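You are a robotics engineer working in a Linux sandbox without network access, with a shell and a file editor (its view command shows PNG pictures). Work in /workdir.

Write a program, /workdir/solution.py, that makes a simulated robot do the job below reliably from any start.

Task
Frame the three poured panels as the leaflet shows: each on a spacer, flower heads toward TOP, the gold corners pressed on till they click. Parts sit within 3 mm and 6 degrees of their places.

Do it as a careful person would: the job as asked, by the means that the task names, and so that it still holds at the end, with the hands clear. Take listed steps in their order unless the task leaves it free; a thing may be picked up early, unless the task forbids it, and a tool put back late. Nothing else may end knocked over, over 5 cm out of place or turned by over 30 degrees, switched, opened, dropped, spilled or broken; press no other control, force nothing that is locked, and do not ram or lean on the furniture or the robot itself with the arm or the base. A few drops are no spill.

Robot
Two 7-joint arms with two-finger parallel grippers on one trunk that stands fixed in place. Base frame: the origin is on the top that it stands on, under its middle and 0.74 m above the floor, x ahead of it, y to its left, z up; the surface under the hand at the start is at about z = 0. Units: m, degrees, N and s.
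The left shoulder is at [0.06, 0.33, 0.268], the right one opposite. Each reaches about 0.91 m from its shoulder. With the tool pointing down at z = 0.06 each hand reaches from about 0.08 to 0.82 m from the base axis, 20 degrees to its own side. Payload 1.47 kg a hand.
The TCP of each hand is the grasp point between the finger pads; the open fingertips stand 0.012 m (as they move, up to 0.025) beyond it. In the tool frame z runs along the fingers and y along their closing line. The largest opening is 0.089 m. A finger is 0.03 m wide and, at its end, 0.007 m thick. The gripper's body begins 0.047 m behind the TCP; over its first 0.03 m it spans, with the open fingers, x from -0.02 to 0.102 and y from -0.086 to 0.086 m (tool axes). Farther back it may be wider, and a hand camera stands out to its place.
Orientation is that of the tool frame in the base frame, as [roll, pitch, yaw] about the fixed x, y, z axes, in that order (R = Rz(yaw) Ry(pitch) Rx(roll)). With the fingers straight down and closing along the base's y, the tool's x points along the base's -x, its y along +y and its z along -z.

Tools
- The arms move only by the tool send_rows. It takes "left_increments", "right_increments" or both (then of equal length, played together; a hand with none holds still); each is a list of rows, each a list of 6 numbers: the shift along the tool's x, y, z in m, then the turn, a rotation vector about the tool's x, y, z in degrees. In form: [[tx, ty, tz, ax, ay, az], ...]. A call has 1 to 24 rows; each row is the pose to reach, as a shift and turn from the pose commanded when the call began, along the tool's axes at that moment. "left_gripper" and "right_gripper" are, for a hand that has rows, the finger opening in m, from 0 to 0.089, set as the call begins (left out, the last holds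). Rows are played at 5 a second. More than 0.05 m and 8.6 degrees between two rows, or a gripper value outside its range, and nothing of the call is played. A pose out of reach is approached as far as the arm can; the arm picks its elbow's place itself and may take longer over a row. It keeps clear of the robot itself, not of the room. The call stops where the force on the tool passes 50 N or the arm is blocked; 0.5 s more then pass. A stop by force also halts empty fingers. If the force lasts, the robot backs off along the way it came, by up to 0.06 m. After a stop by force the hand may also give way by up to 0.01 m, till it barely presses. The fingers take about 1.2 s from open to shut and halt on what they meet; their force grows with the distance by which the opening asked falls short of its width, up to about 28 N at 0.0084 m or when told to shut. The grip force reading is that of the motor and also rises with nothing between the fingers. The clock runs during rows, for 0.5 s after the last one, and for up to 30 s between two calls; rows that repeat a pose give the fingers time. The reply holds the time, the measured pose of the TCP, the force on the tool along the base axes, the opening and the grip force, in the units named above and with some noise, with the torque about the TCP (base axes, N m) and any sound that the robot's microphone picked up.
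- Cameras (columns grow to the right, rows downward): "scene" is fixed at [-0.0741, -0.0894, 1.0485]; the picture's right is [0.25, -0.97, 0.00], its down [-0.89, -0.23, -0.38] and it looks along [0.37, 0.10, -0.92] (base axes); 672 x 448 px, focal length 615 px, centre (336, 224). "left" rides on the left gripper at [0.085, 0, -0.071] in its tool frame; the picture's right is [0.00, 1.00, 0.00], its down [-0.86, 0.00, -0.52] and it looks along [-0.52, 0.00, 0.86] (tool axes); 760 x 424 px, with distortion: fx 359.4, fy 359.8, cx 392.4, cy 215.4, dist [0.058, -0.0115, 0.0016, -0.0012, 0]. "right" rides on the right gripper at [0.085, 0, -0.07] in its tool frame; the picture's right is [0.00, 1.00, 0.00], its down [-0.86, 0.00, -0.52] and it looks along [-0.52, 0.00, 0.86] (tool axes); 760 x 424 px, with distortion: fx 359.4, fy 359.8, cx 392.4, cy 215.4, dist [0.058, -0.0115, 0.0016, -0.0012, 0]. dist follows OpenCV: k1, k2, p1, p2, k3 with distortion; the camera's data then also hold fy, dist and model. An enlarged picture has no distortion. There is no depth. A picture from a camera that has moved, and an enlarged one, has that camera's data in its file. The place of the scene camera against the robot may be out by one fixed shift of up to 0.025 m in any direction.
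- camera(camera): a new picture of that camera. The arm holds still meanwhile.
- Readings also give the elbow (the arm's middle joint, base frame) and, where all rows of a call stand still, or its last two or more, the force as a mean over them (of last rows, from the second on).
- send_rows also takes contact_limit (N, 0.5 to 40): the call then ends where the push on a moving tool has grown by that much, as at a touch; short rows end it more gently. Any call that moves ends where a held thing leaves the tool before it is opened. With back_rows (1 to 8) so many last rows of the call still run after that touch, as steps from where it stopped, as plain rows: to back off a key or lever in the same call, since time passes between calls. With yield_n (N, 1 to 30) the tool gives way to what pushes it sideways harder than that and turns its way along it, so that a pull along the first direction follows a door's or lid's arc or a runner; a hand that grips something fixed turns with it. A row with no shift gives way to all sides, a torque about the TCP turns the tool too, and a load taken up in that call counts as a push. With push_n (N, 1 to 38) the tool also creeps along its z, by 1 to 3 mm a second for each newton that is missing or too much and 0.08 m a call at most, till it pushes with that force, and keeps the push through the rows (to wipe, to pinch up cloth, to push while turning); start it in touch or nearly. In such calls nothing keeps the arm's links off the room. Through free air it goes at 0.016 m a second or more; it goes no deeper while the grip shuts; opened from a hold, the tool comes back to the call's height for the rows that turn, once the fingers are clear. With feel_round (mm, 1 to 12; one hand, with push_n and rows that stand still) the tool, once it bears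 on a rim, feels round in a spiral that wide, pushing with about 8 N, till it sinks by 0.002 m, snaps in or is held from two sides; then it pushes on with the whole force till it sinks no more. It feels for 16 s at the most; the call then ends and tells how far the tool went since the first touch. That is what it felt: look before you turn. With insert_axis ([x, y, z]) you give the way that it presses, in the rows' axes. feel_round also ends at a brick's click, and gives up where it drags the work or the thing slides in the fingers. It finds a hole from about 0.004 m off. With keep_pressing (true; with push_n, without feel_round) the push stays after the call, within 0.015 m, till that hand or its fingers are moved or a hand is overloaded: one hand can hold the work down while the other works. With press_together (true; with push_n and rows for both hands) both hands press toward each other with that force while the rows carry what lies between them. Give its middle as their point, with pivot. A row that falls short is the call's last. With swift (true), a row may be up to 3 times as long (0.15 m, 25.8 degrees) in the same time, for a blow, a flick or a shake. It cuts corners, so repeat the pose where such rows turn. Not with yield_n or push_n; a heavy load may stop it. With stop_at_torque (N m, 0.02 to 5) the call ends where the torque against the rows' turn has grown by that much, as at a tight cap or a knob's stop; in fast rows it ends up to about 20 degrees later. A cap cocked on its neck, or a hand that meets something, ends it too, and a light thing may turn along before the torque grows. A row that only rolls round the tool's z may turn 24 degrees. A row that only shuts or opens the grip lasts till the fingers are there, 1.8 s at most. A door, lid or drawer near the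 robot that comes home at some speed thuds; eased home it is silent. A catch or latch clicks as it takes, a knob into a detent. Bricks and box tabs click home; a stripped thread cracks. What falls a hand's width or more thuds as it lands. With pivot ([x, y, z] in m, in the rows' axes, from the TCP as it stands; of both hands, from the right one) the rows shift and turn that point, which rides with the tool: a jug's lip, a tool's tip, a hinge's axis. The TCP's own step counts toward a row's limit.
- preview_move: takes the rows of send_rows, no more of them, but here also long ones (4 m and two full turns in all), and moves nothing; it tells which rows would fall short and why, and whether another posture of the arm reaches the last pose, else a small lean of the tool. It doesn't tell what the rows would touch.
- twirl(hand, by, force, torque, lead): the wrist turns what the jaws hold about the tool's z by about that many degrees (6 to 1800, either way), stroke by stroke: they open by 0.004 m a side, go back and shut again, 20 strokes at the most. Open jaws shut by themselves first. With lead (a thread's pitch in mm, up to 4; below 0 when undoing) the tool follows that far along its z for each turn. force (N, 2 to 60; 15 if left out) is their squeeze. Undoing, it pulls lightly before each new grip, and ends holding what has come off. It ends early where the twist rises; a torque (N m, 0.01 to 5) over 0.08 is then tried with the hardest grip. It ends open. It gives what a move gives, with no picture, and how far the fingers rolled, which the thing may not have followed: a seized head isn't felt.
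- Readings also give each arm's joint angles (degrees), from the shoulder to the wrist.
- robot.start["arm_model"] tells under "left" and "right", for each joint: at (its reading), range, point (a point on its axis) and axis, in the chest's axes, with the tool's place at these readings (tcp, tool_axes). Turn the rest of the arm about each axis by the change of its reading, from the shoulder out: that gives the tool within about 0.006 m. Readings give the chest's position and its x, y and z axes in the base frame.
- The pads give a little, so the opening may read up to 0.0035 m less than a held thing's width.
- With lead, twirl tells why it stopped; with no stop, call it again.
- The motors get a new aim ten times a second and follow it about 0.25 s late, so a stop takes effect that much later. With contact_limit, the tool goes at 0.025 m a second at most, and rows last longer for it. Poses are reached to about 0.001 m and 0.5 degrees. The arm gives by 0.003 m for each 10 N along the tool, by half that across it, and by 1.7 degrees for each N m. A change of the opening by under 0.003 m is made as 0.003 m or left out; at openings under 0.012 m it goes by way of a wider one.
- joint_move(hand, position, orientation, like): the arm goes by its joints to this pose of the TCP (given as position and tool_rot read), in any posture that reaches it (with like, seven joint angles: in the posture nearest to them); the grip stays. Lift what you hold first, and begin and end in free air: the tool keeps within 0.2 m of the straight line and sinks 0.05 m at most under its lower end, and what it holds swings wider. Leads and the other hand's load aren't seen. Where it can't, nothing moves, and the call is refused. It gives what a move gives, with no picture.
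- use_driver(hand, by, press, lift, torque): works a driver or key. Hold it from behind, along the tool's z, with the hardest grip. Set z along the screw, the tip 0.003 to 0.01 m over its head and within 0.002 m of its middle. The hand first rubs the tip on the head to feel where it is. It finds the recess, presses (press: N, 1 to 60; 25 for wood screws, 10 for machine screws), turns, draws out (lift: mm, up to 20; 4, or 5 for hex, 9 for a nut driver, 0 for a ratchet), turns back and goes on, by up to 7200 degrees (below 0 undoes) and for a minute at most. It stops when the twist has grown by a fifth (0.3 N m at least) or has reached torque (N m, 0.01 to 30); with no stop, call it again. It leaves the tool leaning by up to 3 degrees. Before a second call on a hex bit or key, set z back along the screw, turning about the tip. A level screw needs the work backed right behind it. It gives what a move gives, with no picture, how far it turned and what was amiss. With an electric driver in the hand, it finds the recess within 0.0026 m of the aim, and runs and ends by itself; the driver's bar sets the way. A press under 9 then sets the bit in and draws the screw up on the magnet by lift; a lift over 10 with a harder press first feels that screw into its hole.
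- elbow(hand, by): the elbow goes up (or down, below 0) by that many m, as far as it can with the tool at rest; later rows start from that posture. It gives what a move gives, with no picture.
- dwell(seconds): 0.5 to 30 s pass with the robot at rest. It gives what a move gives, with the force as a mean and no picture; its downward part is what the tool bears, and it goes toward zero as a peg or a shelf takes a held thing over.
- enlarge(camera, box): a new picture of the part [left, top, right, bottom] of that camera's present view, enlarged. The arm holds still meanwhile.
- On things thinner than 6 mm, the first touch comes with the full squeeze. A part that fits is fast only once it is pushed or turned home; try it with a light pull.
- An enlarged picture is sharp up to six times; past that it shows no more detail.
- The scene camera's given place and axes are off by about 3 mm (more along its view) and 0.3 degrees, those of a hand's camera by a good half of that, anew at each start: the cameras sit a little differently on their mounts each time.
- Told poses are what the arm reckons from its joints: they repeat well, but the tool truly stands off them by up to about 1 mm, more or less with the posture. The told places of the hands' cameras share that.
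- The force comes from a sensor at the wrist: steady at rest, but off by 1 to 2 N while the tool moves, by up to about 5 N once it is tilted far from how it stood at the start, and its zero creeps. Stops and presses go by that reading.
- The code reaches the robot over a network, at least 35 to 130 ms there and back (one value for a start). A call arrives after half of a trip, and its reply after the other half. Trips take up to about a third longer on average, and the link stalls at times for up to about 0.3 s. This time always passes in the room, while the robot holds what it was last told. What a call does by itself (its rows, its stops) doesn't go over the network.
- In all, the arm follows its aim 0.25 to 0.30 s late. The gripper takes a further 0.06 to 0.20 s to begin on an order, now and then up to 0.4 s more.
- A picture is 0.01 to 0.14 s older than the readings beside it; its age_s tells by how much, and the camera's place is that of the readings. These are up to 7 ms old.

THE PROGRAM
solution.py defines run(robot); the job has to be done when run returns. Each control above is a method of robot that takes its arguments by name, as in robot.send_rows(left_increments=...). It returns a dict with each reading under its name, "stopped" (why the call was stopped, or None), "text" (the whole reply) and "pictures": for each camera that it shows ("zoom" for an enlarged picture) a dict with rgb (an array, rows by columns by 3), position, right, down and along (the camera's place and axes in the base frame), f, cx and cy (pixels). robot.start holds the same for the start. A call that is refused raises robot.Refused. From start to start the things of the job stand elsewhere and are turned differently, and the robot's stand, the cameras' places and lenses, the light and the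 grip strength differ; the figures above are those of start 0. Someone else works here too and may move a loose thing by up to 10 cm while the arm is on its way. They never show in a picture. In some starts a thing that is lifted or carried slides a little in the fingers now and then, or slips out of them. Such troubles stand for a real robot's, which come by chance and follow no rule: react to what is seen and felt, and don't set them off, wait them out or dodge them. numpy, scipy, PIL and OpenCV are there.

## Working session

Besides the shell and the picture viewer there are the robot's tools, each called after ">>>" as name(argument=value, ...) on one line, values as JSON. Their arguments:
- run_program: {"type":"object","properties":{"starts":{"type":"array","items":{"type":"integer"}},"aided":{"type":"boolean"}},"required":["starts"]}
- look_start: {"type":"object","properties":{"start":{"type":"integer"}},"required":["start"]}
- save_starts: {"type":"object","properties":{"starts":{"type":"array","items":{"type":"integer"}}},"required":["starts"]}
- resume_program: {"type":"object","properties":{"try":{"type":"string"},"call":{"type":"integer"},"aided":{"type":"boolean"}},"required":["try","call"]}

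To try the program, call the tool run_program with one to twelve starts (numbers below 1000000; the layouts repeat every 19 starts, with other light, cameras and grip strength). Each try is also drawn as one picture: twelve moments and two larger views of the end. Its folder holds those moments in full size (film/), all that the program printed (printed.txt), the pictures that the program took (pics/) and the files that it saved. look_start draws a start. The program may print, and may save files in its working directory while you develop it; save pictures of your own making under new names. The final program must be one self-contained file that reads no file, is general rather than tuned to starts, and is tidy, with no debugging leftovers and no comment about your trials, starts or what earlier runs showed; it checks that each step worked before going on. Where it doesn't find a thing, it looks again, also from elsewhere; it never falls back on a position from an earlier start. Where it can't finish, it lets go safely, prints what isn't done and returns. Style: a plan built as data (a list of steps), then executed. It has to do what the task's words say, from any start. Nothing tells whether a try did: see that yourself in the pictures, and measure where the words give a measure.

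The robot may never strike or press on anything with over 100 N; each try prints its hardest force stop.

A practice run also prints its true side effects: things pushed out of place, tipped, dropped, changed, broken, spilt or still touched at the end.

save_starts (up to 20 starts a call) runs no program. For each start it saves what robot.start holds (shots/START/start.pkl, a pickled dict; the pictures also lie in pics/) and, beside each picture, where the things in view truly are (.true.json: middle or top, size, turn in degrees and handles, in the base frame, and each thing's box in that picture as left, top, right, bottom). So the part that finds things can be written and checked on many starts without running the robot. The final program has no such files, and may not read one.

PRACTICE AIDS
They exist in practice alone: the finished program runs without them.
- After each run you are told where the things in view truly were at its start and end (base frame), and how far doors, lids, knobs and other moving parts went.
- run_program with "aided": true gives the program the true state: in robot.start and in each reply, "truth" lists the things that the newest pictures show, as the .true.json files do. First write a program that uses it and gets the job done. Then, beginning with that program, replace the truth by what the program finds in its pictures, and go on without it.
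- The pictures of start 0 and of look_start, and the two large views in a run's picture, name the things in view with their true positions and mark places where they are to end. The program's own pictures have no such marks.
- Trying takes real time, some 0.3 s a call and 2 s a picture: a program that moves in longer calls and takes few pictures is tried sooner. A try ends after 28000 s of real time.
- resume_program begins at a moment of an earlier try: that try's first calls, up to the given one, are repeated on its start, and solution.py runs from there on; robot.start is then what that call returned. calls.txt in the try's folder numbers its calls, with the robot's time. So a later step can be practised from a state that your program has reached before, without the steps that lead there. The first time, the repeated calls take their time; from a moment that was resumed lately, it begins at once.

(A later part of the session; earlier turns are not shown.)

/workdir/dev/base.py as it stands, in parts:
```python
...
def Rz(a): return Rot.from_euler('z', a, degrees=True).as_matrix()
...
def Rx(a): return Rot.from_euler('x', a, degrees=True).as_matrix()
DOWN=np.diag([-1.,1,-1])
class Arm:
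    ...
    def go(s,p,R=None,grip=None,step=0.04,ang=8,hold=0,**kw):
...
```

>>> run_program(starts=[8])

```text
start 8: the program ran to its end; ended at 17 s after 24 calls; force stops 0; side effects: none; picture: runs/004_start8/film.png
truly, at the start (base frame, m): backing board middle [0.232, 0.013, 0.012], turned -85.0 degrees; spacer block middle [0.238, -0.217, 0.011], turned -93.0 degrees; blue canvas panel middle [0.383, -0.394, 0.012], turned -93.0 degrees; spacer block middle [0.234, -0.302, 0.011], turned -93.0 degrees; teal canvas panel middle [0.391, -0.224, 0.012], turned -93.0 degrees; spacer block middle [0.231, -0.387, 0.011], turned -93.0 degrees; purple canvas panel middle [0.387, -0.309, 0.012], turned -93.0 degrees; long moulding middle [0.312, 0.425, 0.016], turned 180.0 degrees; long moulding middle [0.312, 0.377, 0.016], turned 180.0 degrees; short moulding middle [0.312, 0.329, 0.016], turned 180.0 degrees; short moulding middle [0.312, 0.281, 0.016], turned 180.0 degrees; corner block middle [0.203, 0.232, 0.016], turned 42.0 degrees; corner block middle [0.392, 0.21, 0.016], turned -89.0 degrees; corner block middle [0.423, 0.254, 0.016], turned 25.0 degrees; corner block middle [0.486, 0.278, 0.012], turned 111.0 degrees; panel tray middle [0.319, -0.306, 0.006], turned -93.0 degrees
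truly, at the end (base frame, m): backing board middle [0.232, 0.013, 0.012], turned -85.0 degrees; spacer block middle [0.238, -0.217, 0.011], turned -93.0 degrees; blue canvas panel middle [0.383, -0.394, 0.012], turned -93.0 degrees; spacer block middle [0.234, -0.302, 0.011], turned -93.0 degrees; teal canvas panel middle [0.391, -0.224, 0.012], turned -93.0 degrees; spacer block middle [0.231, -0.387, 0.011], turned -93.0 degrees; purple canvas panel middle [0.387, -0.309, 0.012], turned -93.0 degrees; long moulding middle [0.312, 0.425, 0.016], turned 180.0 degrees; long moulding middle [0.312, 0.377, 0.016], turned 180.0 degrees; short moulding middle [0.312, 0.329, 0.016], turned 180.0 degrees; short moulding middle [0.312, 0.281, 0.016], turned 180.0 degrees; corner block middle [0.203, 0.232, 0.016], turned 42.0 degrees; corner block middle [0.392, 0.21, 0.016], turned -89.0 degrees; corner block middle [0.423, 0.254, 0.016], turned 25.0 degrees; corner block middle [0.486, 0.278, 0.012], turned 111.0 degrees; moulding tray middle [0.312, 0.325, 0.006], turned -90.0 degrees
t: 3.7
left_position: [0.3, 0.35, 0.2997]
left_tool_rot: [179.9, 0.0, 180.0]
left_ft_force: [0.0, -0.3, 0.1]
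left_torque: [0.04, 0.0, -0.01]
left_grip_width: 0.0889
left_grasp_force: 0.0
left_joint angles: [38.9, -56.6, -26.7, 142.4, -22.1, 91.1, -157.1]
left_elbow: [-0.096, 0.486, 0.468]
right_position: [0.3597, 0.0005, 0.3297]
right_tool_rot: [-179.8, 38.0, 180.0]
right_ft_force: [-0.1, -0.6, 0.5]
right_torque: [0.07, 0.02, 0.06]
right_grip_width: 0.0889
right_grasp_force: 0.0
right_joint angles: [43.7, -22.3, 15.3, 131.9, -33.3, 53.6, -104.6]
right_elbow: [0.004, -0.3652, 0.5579]
right joints allow a turn about the tool's z of: [340.0, -70.0]
chest position: [0.0001, -0.0, 0.268]
chest axes: [[1.0, 0.0, 0.0], [0.0, 1.0, 0.0], [0.0, 0.0, 1.0]]
```

View /workdir/view/h0.png

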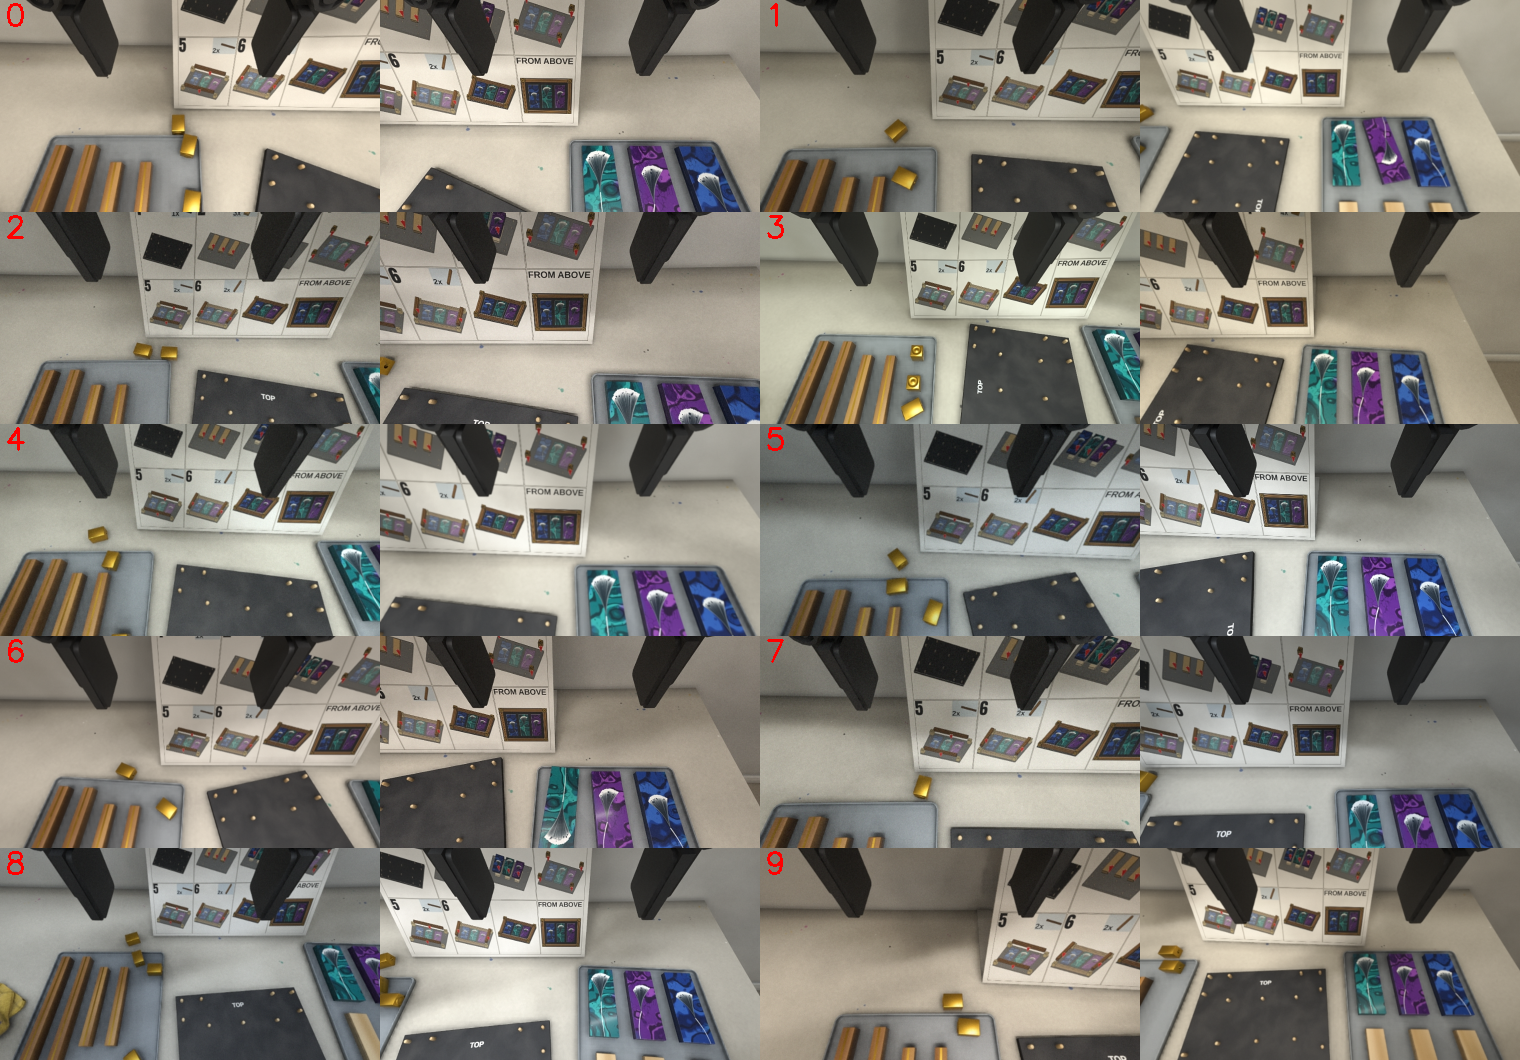

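View /workdir/view/h1.png

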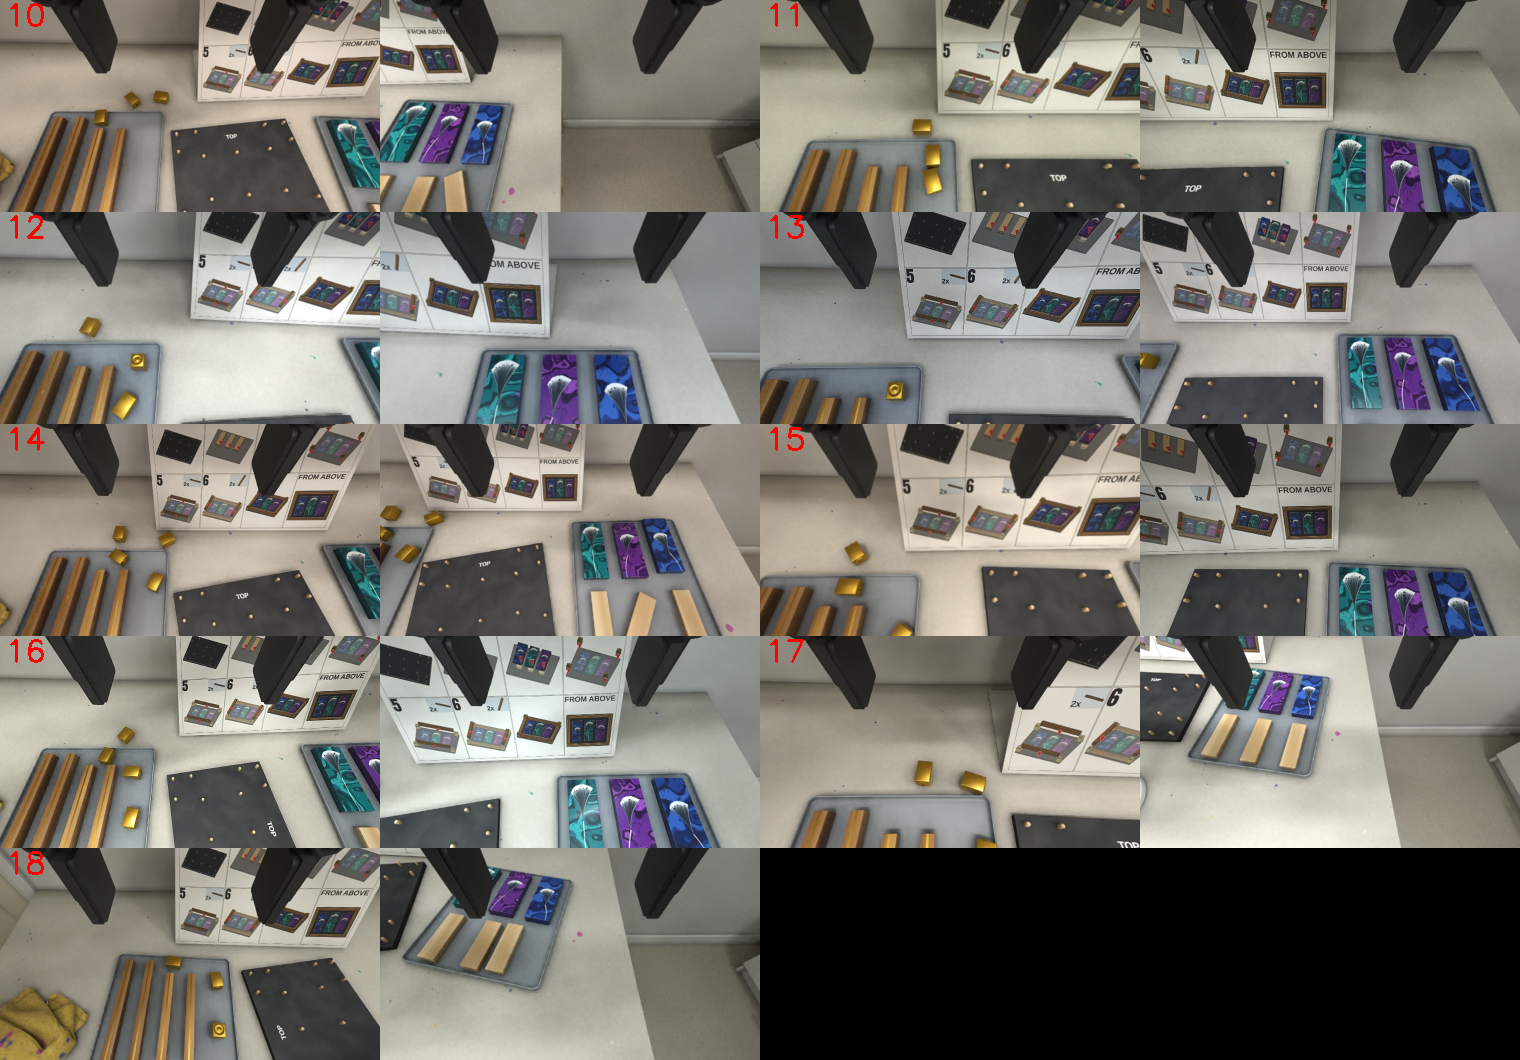

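```bash
cd /workdir; ls runs/004_start8/pics/*.png; python3 -c "
import cv2,numpy as np,glob
f=sorted(glob.glob('runs/004_start8/pics/*.png'))[3:]
def ld(n):
    im=cv2.imread(n)[::-1,::-1]; o=np.zeros((424,760,3),np.uint8); o[:im.shape[0],:im.shape[1]]=im[:424,:760]; return o
a=[ld(n) for n in f]
print(len(a))
cv2.imwrite('view/a.png',np.vstack([np.hstack(a[1:3]),np.hstack(a[3:5])]))
b=a[5:]
while len(b)<10:b.append(a[0]*0)
cv2.imwrite('view/b.png',np.vstack([np.hstack(b[0:2]),np.hstack(b[2:4]),np.hstack(b[4:6])]))
cv2.imwrite('view/c.png',np.vstack([np.hstack(b[6:8]),np.hstack(b[8:10])]))
"
```

```text
runs/004_start8/pics/000_left.png
runs/004_start8/pics/000_right.png
runs/004_start8/pics/000_scene.png
runs/004_start8/pics/003_right.png
runs/004_start8/pics/004_zoom.png
runs/004_start8/pics/005_zoom.png
runs/004_start8/pics/006_zoom.png
runs/004_start8/pics/007_zoom.png
runs/004_start8/pics/011_right.png
runs/004_start8/pics/013_right.png
runs/004_start8/pics/017_left.png
runs/004_start8/pics/018_zoom.png
runs/004_start8/pics/019_zoom.png
runs/004_start8/pics/020_zoom.png
runs/004_start8/pics/022_left.png
runs/004_start8/pics/023_zoom.png
runs/004_start8/pics/025_left.png
runs/004_start8/pics/026_zoom.png
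15
```

View /workdir/view/a.png

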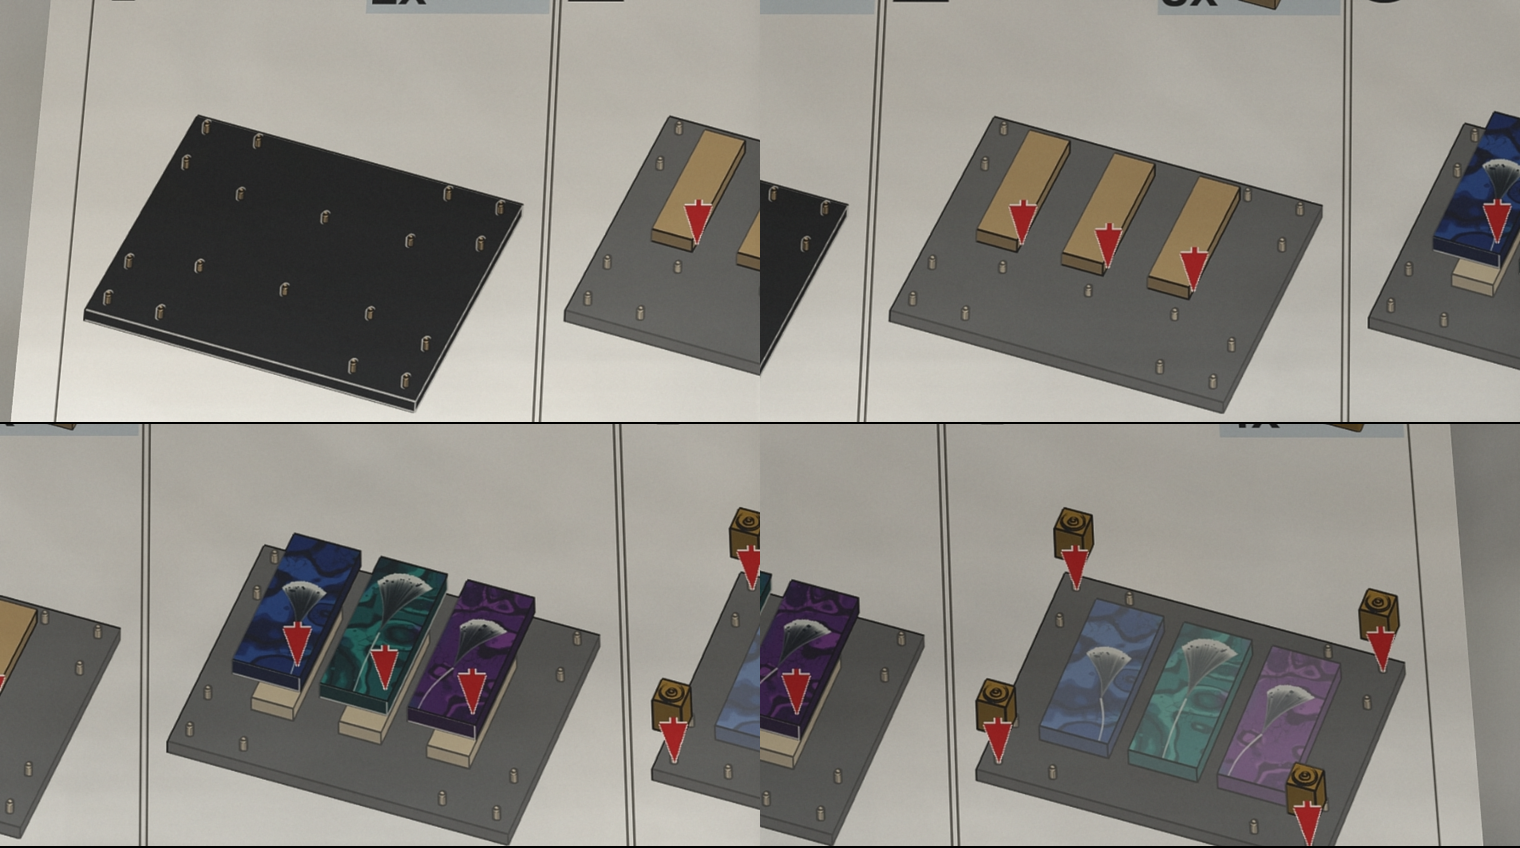

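View /workdir/view/b.png

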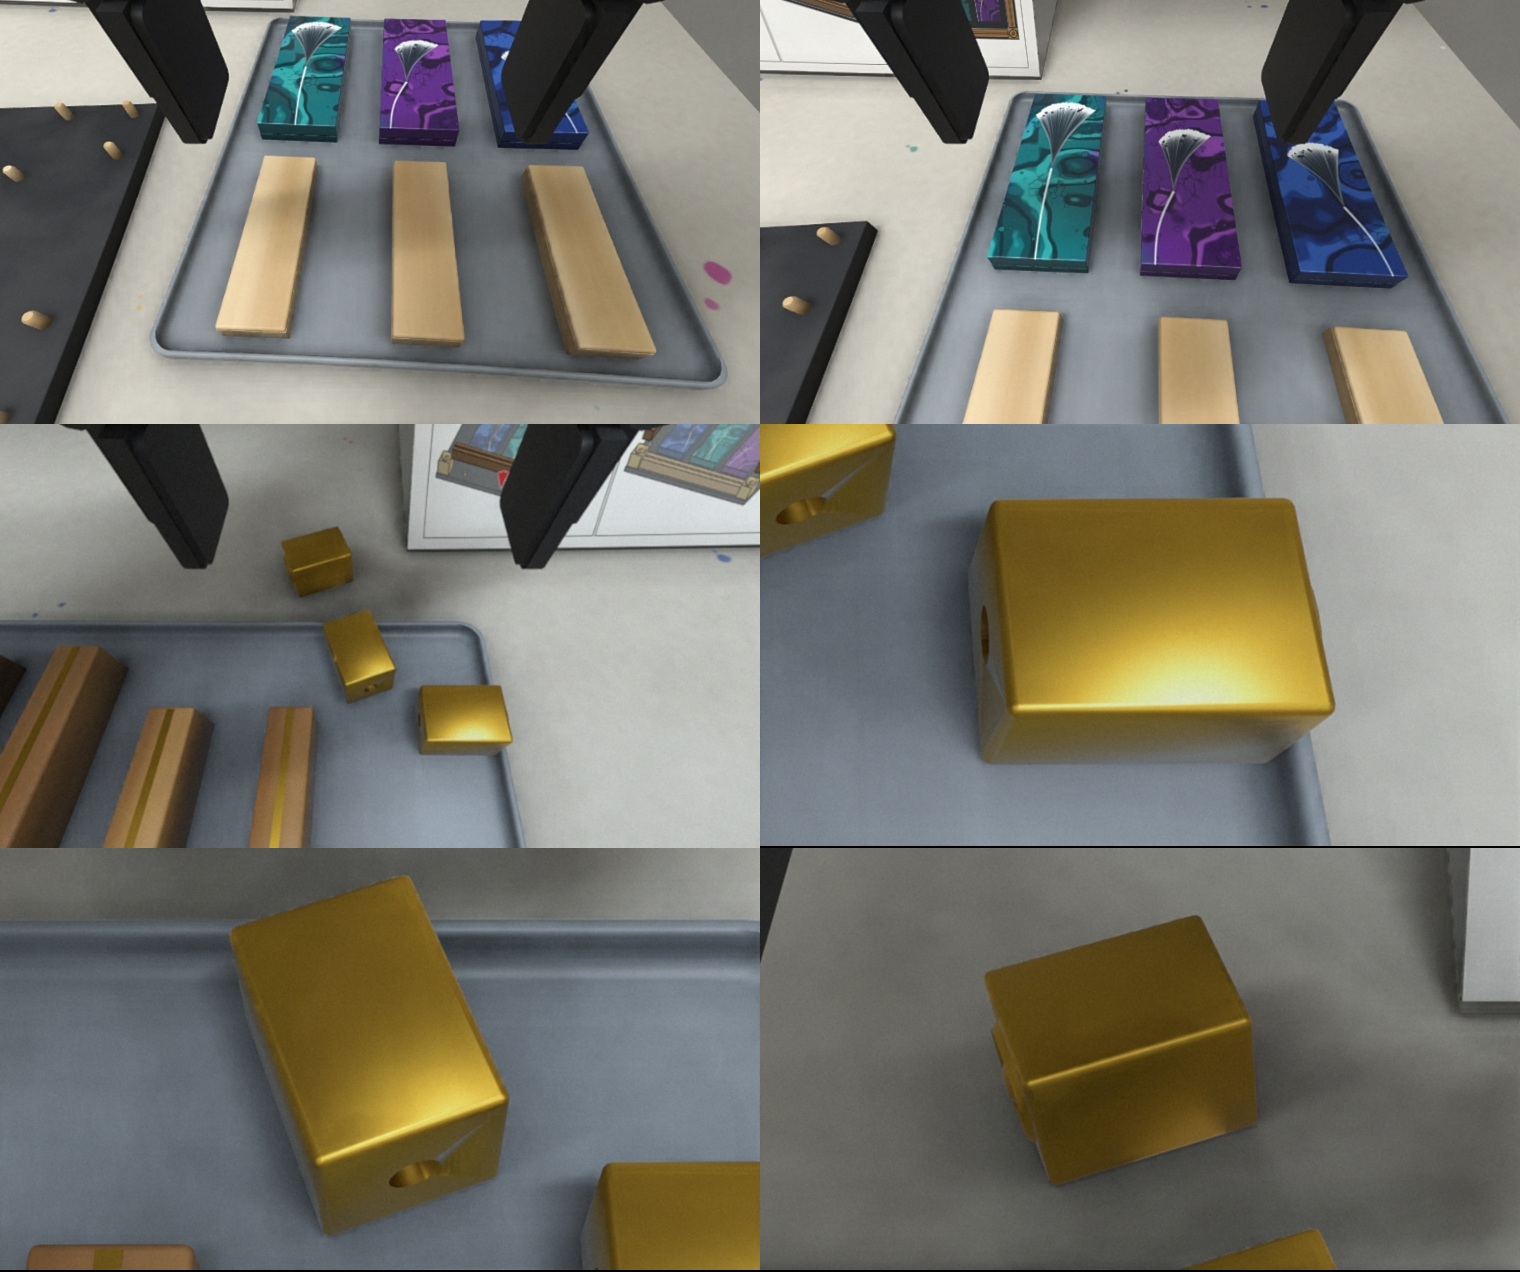

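View /workdir/view/c.png

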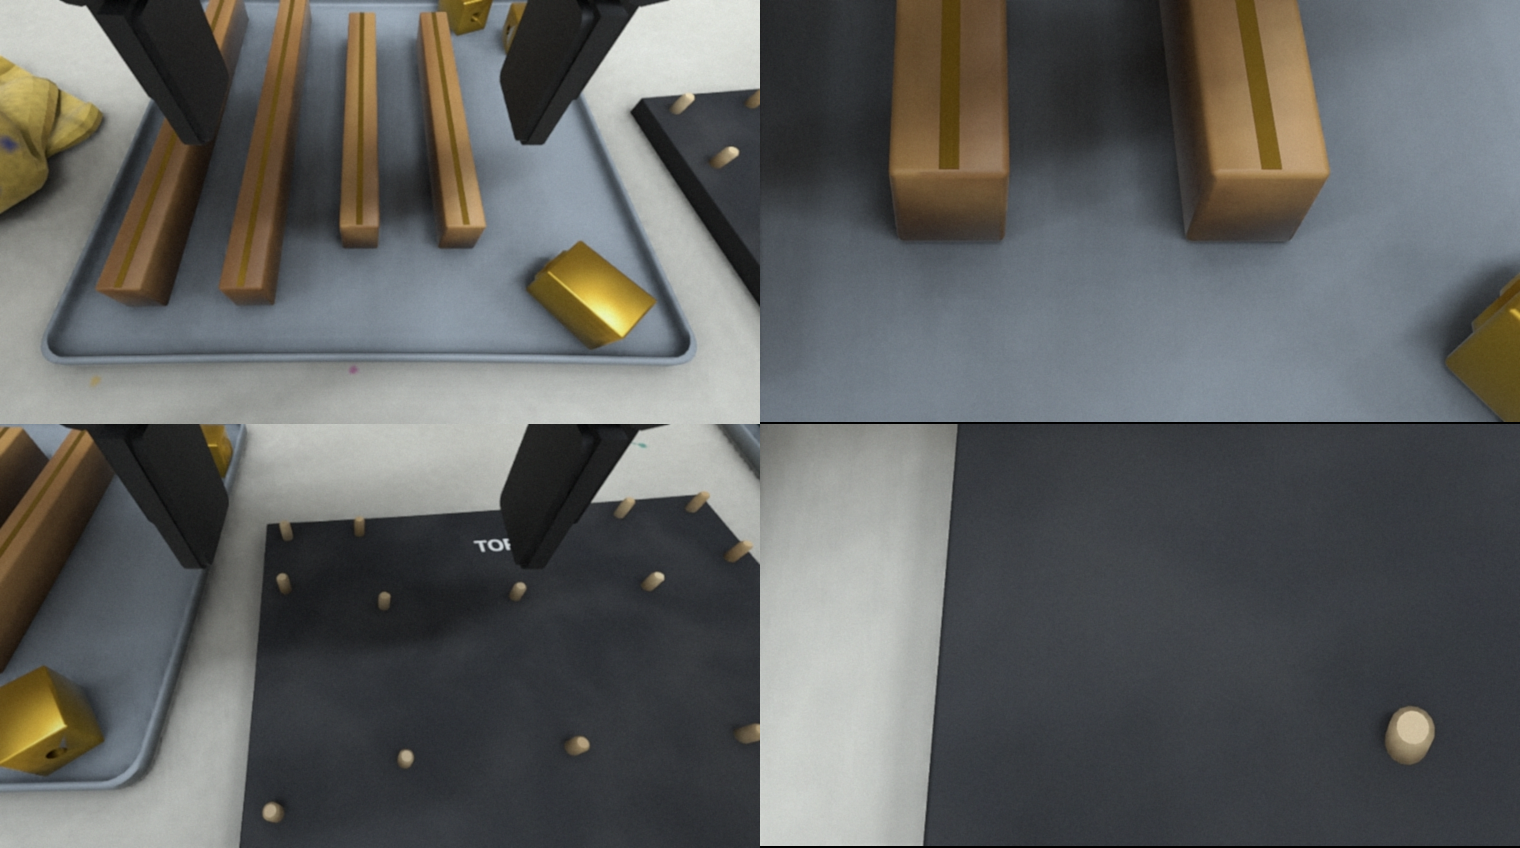

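```bash
cd /workdir; cat dev/base.py > solution.py; cat >> solution.py <<'EOF'
def brief(r,h): print(h,r['t'],r[h+'_position'],r[h+'_tool_rot'],r[h+'_ft_force'],r[h+'_grip_width'],r[h+'_grasp_force'],r['stopped'],[l for l in r['text'].split('\n') if 'sound' in l or 'heard' in l])
def run(robot):
    L=Arm(robot,'left'); R=Arm(robot,'right')
    # touch heights
    R.go([0.3,-0.3,0.25],DOWN)
    L.go([0.3,0.35,0.25],DOWN)
    for P,g in (([0.43,-0.08],0.03),([0.232,0.013],0.02)):
        R.go(P+[0.12],DOWN,grip=g); R.go(P+[0.045],DOWN)
        r=R.go(P+[0.015],DOWN,step=0.002,contact_limit=3); brief(r,'right'); print(r['text'][-300:])
        r=robot.dwell(seconds=0.5); brief(r,'right')
        R.go(P+[0.12],DOWN)
    for P,yaw,w,z in (([0.238,-0.217],-3,0.034,0.032),([0.391,-0.224],-3,0.055,0.031)):
        Q=Rz(yaw)@DOWN
        R.go(P+[0.12],Q,grip=w+0.018); R.go(P+[z+0.025],Q); robot.camera(camera='right')
        r=R.go(P+[z],Q,contact_limit=5); brief(r,'right')
        r=R.go(P+[z],Q,grip=0.0,hold=3); brief(r,'right')
        r=R.go(P+[0.15],Q); brief(r,'right'); robot.camera(camera='right')
        R.go([0.3,-0.1,0.2],Rx(60)@DOWN)
        L.go([0.3,0.2,0.1],Rx(-65)@Rz(90)@DOWN)
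        robot.camera(camera='left'); robot.enlarge(camera='left',box=[250,20,550,300]); robot.enlarge(camera='scene',box=[230,20,500,260])
        L.go([0.3,0.3,0.2])
        R.go(P+[0.15],Q); R.go(P+[z+0.001],Q); R.go(P+[z+0.001],Q,grip=w+0.018,hold=2); R.go(P+[0.15],Q)
    P=[0.312,0.281]; z=0.036; Q=DOWN
    R.go([0.3,-0.3,0.25],DOWN)
    L.go([0.3,0.3,0.2],DOWN,grip=0.036); L.go(P+[z+0.03],Q); robot.camera(camera='left')
    r=L.go(P+[z],Q,contact_limit=5); r=L.go(P+[z],Q,grip=0,hold=3); brief(r,'left')
    L.go(P+[0.15],Q); robot.camera(camera='left')
    L.go([0.3,0.1,0.2],Rx(-60)@DOWN)
    R.go([0.3,-0.2,0.1],Rx(65)@Rz(-90)@DOWN,grip=0.089)
    robot.camera(camera='right'); robot.enlarge(camera='right',box=[230,20,550,300])
EOF
```

```text
(no output)
```

>>> run_program(starts=[8], aided=true)

```text
start 8: the program ran to its end; ended at 80 s after 58 calls; force stops 0; side effects: trip rail3 is still touched; picture: runs/005_start8/film.png
truly, at the start (base frame, m): backing board middle [0.232, 0.013, 0.012], turned -85.0 degrees; spacer block middle [0.238, -0.217, 0.011], turned -93.0 degrees; blue canvas panel middle [0.383, -0.394, 0.012], turned -93.0 degrees; spacer block middle [0.234, -0.302, 0.011], turned -93.0 degrees; teal canvas panel middle [0.391, -0.224, 0.012], turned -93.0 degrees; spacer block middle [0.231, -0.387, 0.011], turned -93.0 degrees; purple canvas panel middle [0.387, -0.309, 0.012], turned -93.0 degrees; long moulding middle [0.312, 0.425, 0.016], turned 180.0 degrees; long moulding middle [0.312, 0.377, 0.016], turned 180.0 degrees; short moulding middle [0.312, 0.329, 0.016], turned 180.0 degrees; short moulding middle [0.312, 0.281, 0.016], turned 180.0 degrees; corner block middle [0.203, 0.232, 0.016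], turned 42.0 degrees; corner block middle [0.392, 0.21, 0.016], turned -89.0 degrees; corner block middle [0.423, 0.254, 0.016], turned 25.0 degrees; corner block middle [0.486, 0.278, 0.012], turned 111.0 degrees; panel tray middle [0.319, -0.306, 0.006], turned -93.0 degrees
truly, at the end (base frame, m): backing board middle [0.232, 0.013, 0.012], turned -85.0 degrees; spacer block middle [0.237, -0.218, 0.011], turned -93.0 degrees; blue canvas panel middle [0.383, -0.394, 0.012], turned -93.0 degrees; spacer block middle [0.234, -0.302, 0.011], turned -93.0 degrees; teal canvas panel middle [0.392, -0.225, 0.012], turned -93.0 degrees; spacer block middle [0.231, -0.387, 0.011], turned -93.0 degrees; purple canvas panel middle [0.387, -0.309, 0.012], turned -93.0 degrees; long moulding middle [0.312, 0.425, 0.016], turned 180.0 degrees; long moulding middle [0.312, 0.377, 0.016], turned 180.0 degrees; short moulding middle [0.312, 0.329, 0.016], turned 180.0 degrees; short moulding middle [0.299, 0.083, 0.19], turned 180.0 degrees; corner block middle [0.392, 0.21, 0.016], turned -87.0 degrees; corner block middle [0.423, 0.254, 0.016], turned 26.0 degrees; corner block middle [0.486, 0.278, 0.012], turned 111.0 degrees; panel tray middle [0.319, -0.306, 0.006], turned -93.0 degrees; moulding tray middle [0.312, 0.325, 0.006], turned -90.0 degrees
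STOP stopped in row 12 (right hand): the force on the tool changed by as much as was asked; the commanded pose now lies on the row's line, as far along as the tool got
right 11.8 [0.4302, -0.0804, 0.025] [-179.8, 0.0, 180.0] [0.1, 0.0, 0.2] 0.0296 0.0 stopped in row 12 (right hand): the force on the tool changed by as much as was asked; the commanded pose now lies on the row's line, as far along as the tool got []
out the tool's z of: [360.0, -70.0]
chest position: [0.0001, -0.0, 0.268]
chest axes: [[1.0, 0.0, 0.0], [0.0, 1.0, 0.0], [0.0, 0.0, 1.0]]
stopped in row 12 (right hand): the force on the tool changed by as much as was asked; the commanded pose now lies on the row's line, as far along as the tool got
right 12.9 [0.4302, -0.0803, 0.0251] [-179.8, 0.0, -179.9] [-0.2, 0.0, 0.1] 0.0296 0.0 None []
STOP stopped in row 6 (right hand): the force on the tool changed by as much as was asked; the commanded pose now lies on the row's line, as far along as the tool got
right 19.5 [0.2327, 0.0139, 0.0371] [179.7, 0.0, -180.0] [-0.1, -0.3, 0.3] 0.0198 0.5 stopped in row 6 (right hand): the force on the tool changed by as much as was asked; the commanded pose now lies on the row's line, as far along as the tool got []
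bout the tool's z of: [300.0, -60.0]
chest position: [0.0001, -0.0, 0.268]
chest axes: [[1.0, 0.0, 0.0], [0.0, 1.0, 0.0], [0.0, 0.0, 1.0]]
stopped in row 6 (right hand): the force on the tool changed by as much as was asked; the commanded pose now lies on the row's line, as far along as the tool got
right 20.6 [0.2327, 0.0139, 0.0371] [179.7, 0.0, -180.0] [0.1, -0.2, 0.2] 0.0198 0.5 None []
right 26.2 [0.2376, -0.2177, 0.0324] [-179.8, 0.2, 177.0] [0.3, -0.2, 0.0] 0.0517 0.0 None []
right 28.2 [0.2374, -0.2178, 0.0324] [-179.8, 0.2, 177.0] [0.2, 0.0, 0.4] 0.0338 27.9 None []
right 29.3 [0.2377, -0.2178, 0.1503] [-179.8, 0.1, 177.1] [0.5, 0.1, 0.0] 0.0338 28.0 None []
right 47.2 [0.3896, -0.2244, 0.0304] [-179.9, -0.1, 177.2] [0.2, 0.0, -0.2] 0.0733 0.1 None []
right 49.1 [0.3899, -0.2242, 0.0307] [-179.8, 0.0, 177.2] [-0.2, -0.2, 0.7] 0.0551 26.7 None []
right 50.3 [0.3898, -0.2247, 0.1507] [-179.9, 0.0, 177.2] [0.4, -0.4, -0.4] 0.0551 27.5 None []
left 72.9 [0.3121, 0.2812, 0.0356] [179.9, 0.1, 180.0] [-0.1, -0.3, 0.1] 0.0179 28.0 None []
```

```bash
cd /workdir; cat > dev/mont.py <<'EOF'
import sys,cv2,numpy as np,glob,os
def mont(files,out,cols=2,scale=1.0,flip=False):
    a=[]
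    for n in files:
        im=cv2.imread(n)
        if flip: im=im[::-1,::-1]
        o=np.zeros((448,760,3),np.uint8); 
        k=min(1,448/im.shape[0],760/im.shape[1])
        if k<1: im=cv2.resize(im,None,fx=k,fy=k,interpolation=cv2.INTER_AREA)
        o[:im.shape[0],:im.shape[1]]=im[:448,:760]
        o=cv2.resize(o,None,fx=scale,fy=scale,interpolation=cv2.INTER_AREA)
        cv2.putText(o,os.path.basename(n)[:-4],(3,14),0,.5,(0,0,255),1); a.append(o)
    while len(a)%cols: a.append(a[0]*0)
    cv2.imwrite(out,np.vstack([np.hstack(a[i:i+cols]) for i in range(0,len(a),cols)]))
if __name__=='__main__':
    mont(sys.argv[3:],'/workdir/view/a.png',int(sys.argv[1]),float(sys.argv[2]))
EOF
python3 dev/mont.py 3 0.66 $(ls runs/005_start8/pics/*.png | tail -n +4)
```

```text
(no output)
```

View /workdir/view/a.png

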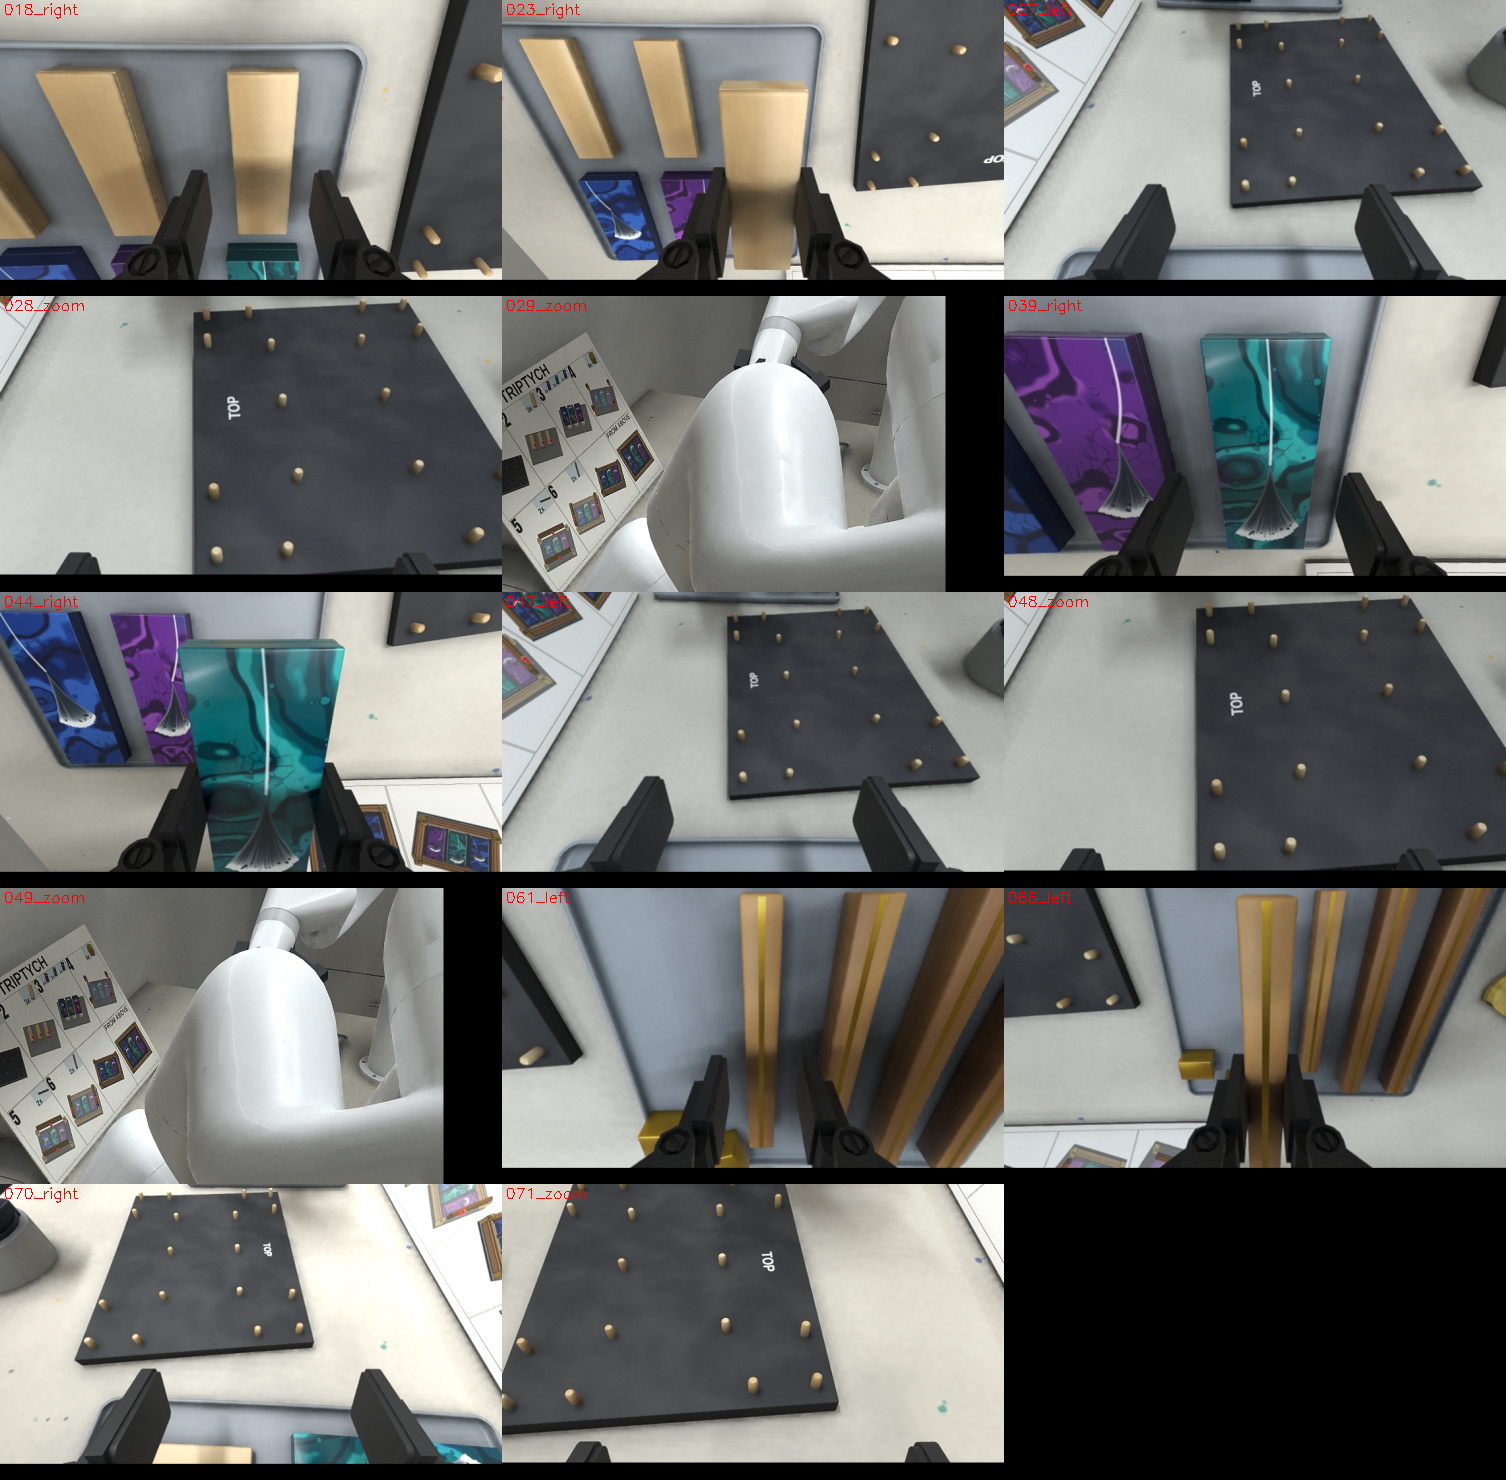

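```bash
cd /workdir; cat dev/base.py > solution.py; cat >> solution.py <<'EOF'
def run(robot):
    L=Arm(robot,'left'); R=Arm(robot,'right')
    R.go([0.3,-0.3,0.25],DOWN)
    L.go([0.3,0.3,0.25],DOWN)
    L.go([0.28,0.12,0.2],Rx(-85)@DOWN)
    for P,yaw,w,z in (([0.238,-0.217],-3,0.034,0.032),([0.391,-0.224],-3,0.055,0.031)):
        Q=Rz(yaw)@DOWN
        R.go(P+[0.12],Q,grip=w+0.018); R.go(P+[z+0.025],Q)
        r=R.go(P+[z],Q,contact_limit=5)
        r=R.go(P+[z],Q,grip=0.0,hold=3)
        r=R.go(P+[0.15],Q)
        R.go([0.3,-0.06,0.2],Rx(85)@DOWN)
        robot.enlarge(camera='left',box=[220,50,560,290])
        R.go(P+[0.15],Q); R.go(P+[z+0.001],Q); R.go(P+[z+0.001],Q,grip=w+0.018,hold=2); R.go(P+[0.15],Q)
    P=[0.312,0.377]; z=0.036; Q=DOWN
    R.go([0.3,-0.3,0.25],DOWN,grip=0.089)
    L.go([0.3,0.3,0.2],DOWN,grip=0.036); L.go(P+[z+0.03],Q)
    r=L.go(P+[z],Q,contact_limit=5); r=L.go(P+[z],Q,grip=0,hold=3)
    L.go(P+[0.15],Q); robot.camera(camera='left')
    L.go([0.3,0.1,0.2],Rx(-85)@DOWN)
    R.go([0.3,-0.08,0.2],Rx(85)@DOWN,grip=0.089)
    robot.enlarge(camera='right',box=[220,0,560,290])
    robot.enlarge(camera='scene',box=[200,0,450,200])
EOF
```

```text
(no output)
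```

>>> run_program(starts=[8], aided=true)

```text
start 8: the program ran to its end; ended at 58 s after 36 calls; force stops 0; side effects: trip rail1 is still touched; picture: runs/006_start8/film.png
truly, at the start (base frame, m): backing board middle [0.232, 0.013, 0.012], turned -85.0 degrees; spacer block middle [0.238, -0.217, 0.011], turned -93.0 degrees; blue canvas panel middle [0.383, -0.394, 0.012], turned -93.0 degrees; spacer block middle [0.234, -0.302, 0.011], turned -93.0 degrees; teal canvas panel middle [0.391, -0.224, 0.012], turned -93.0 degrees; spacer block middle [0.231, -0.387, 0.011], turned -93.0 degrees; purple canvas panel middle [0.387, -0.309, 0.012], turned -93.0 degrees; long moulding middle [0.312, 0.425, 0.016], turned 180.0 degrees; long moulding middle [0.312, 0.377, 0.016], turned 180.0 degrees; short moulding middle [0.312, 0.329, 0.016], turned 180.0 degrees; short moulding middle [0.312, 0.281, 0.016], turned 180.0 degrees; corner block middle [0.203, 0.232, 0.016], turned 42.0 degrees; corner block middle [0.392, 0.21, 0.016], turned -89.0 degrees; corner block middle [0.423, 0.254, 0.016], turned 25.0 degrees; corner block middle [0.486, 0.278, 0.012], turned 111.0 degrees; panel tray middle [0.319, -0.306, 0.006], turned -93.0 degrees
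truly, at the end (base frame, m): backing board middle [0.232, 0.013, 0.012], turned -85.0 degrees; spacer block middle [0.243, -0.273, 0.011], turned -91.0 degrees; blue canvas panel middle [0.383, -0.394, 0.012], turned -93.0 degrees; spacer block middle [0.234, -0.307, 0.011], turned -91.0 degrees; teal canvas panel middle [0.391, -0.225, 0.012], turned -93.0 degrees; spacer block middle [0.231, -0.387, 0.011], turned -93.0 degrees; purple canvas panel middle [0.387, -0.309, 0.012], turned -93.0 degrees; long moulding middle [0.312, 0.425, 0.016], turned 180.0 degrees; long moulding middle [0.299, 0.079, 0.198], turned 180.0 degrees; short moulding middle [0.312, 0.329, 0.016], turned 180.0 degrees; short moulding middle [0.312, 0.281, 0.016], turned 180.0 degrees; corner block middle [0.203, 0.232, 0.016], turned 39.0 degrees; corner block middle [0.392, 0.21, 0.016], turned -88.0 degrees; corner block middle [0.423, 0.254, 0.016], turned 22.0 degrees; corner block middle [0.486, 0.278, 0.012], turned 111.0 degrees; panel tray middle [0.319, -0.306, 0.006], turned -93.0 degrees
STOP stopped in row 1 (right hand): the force on the tool changed by as much as was asked; the commanded pose now lies on the row's line, as far along as the tool got
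```

```bash
cd /workdir; python3 dev/mont.py 2 0.9 $(ls runs/006_start8/pics/*.png | tail -n +4 | head -4)
```

```text
(no output)
```

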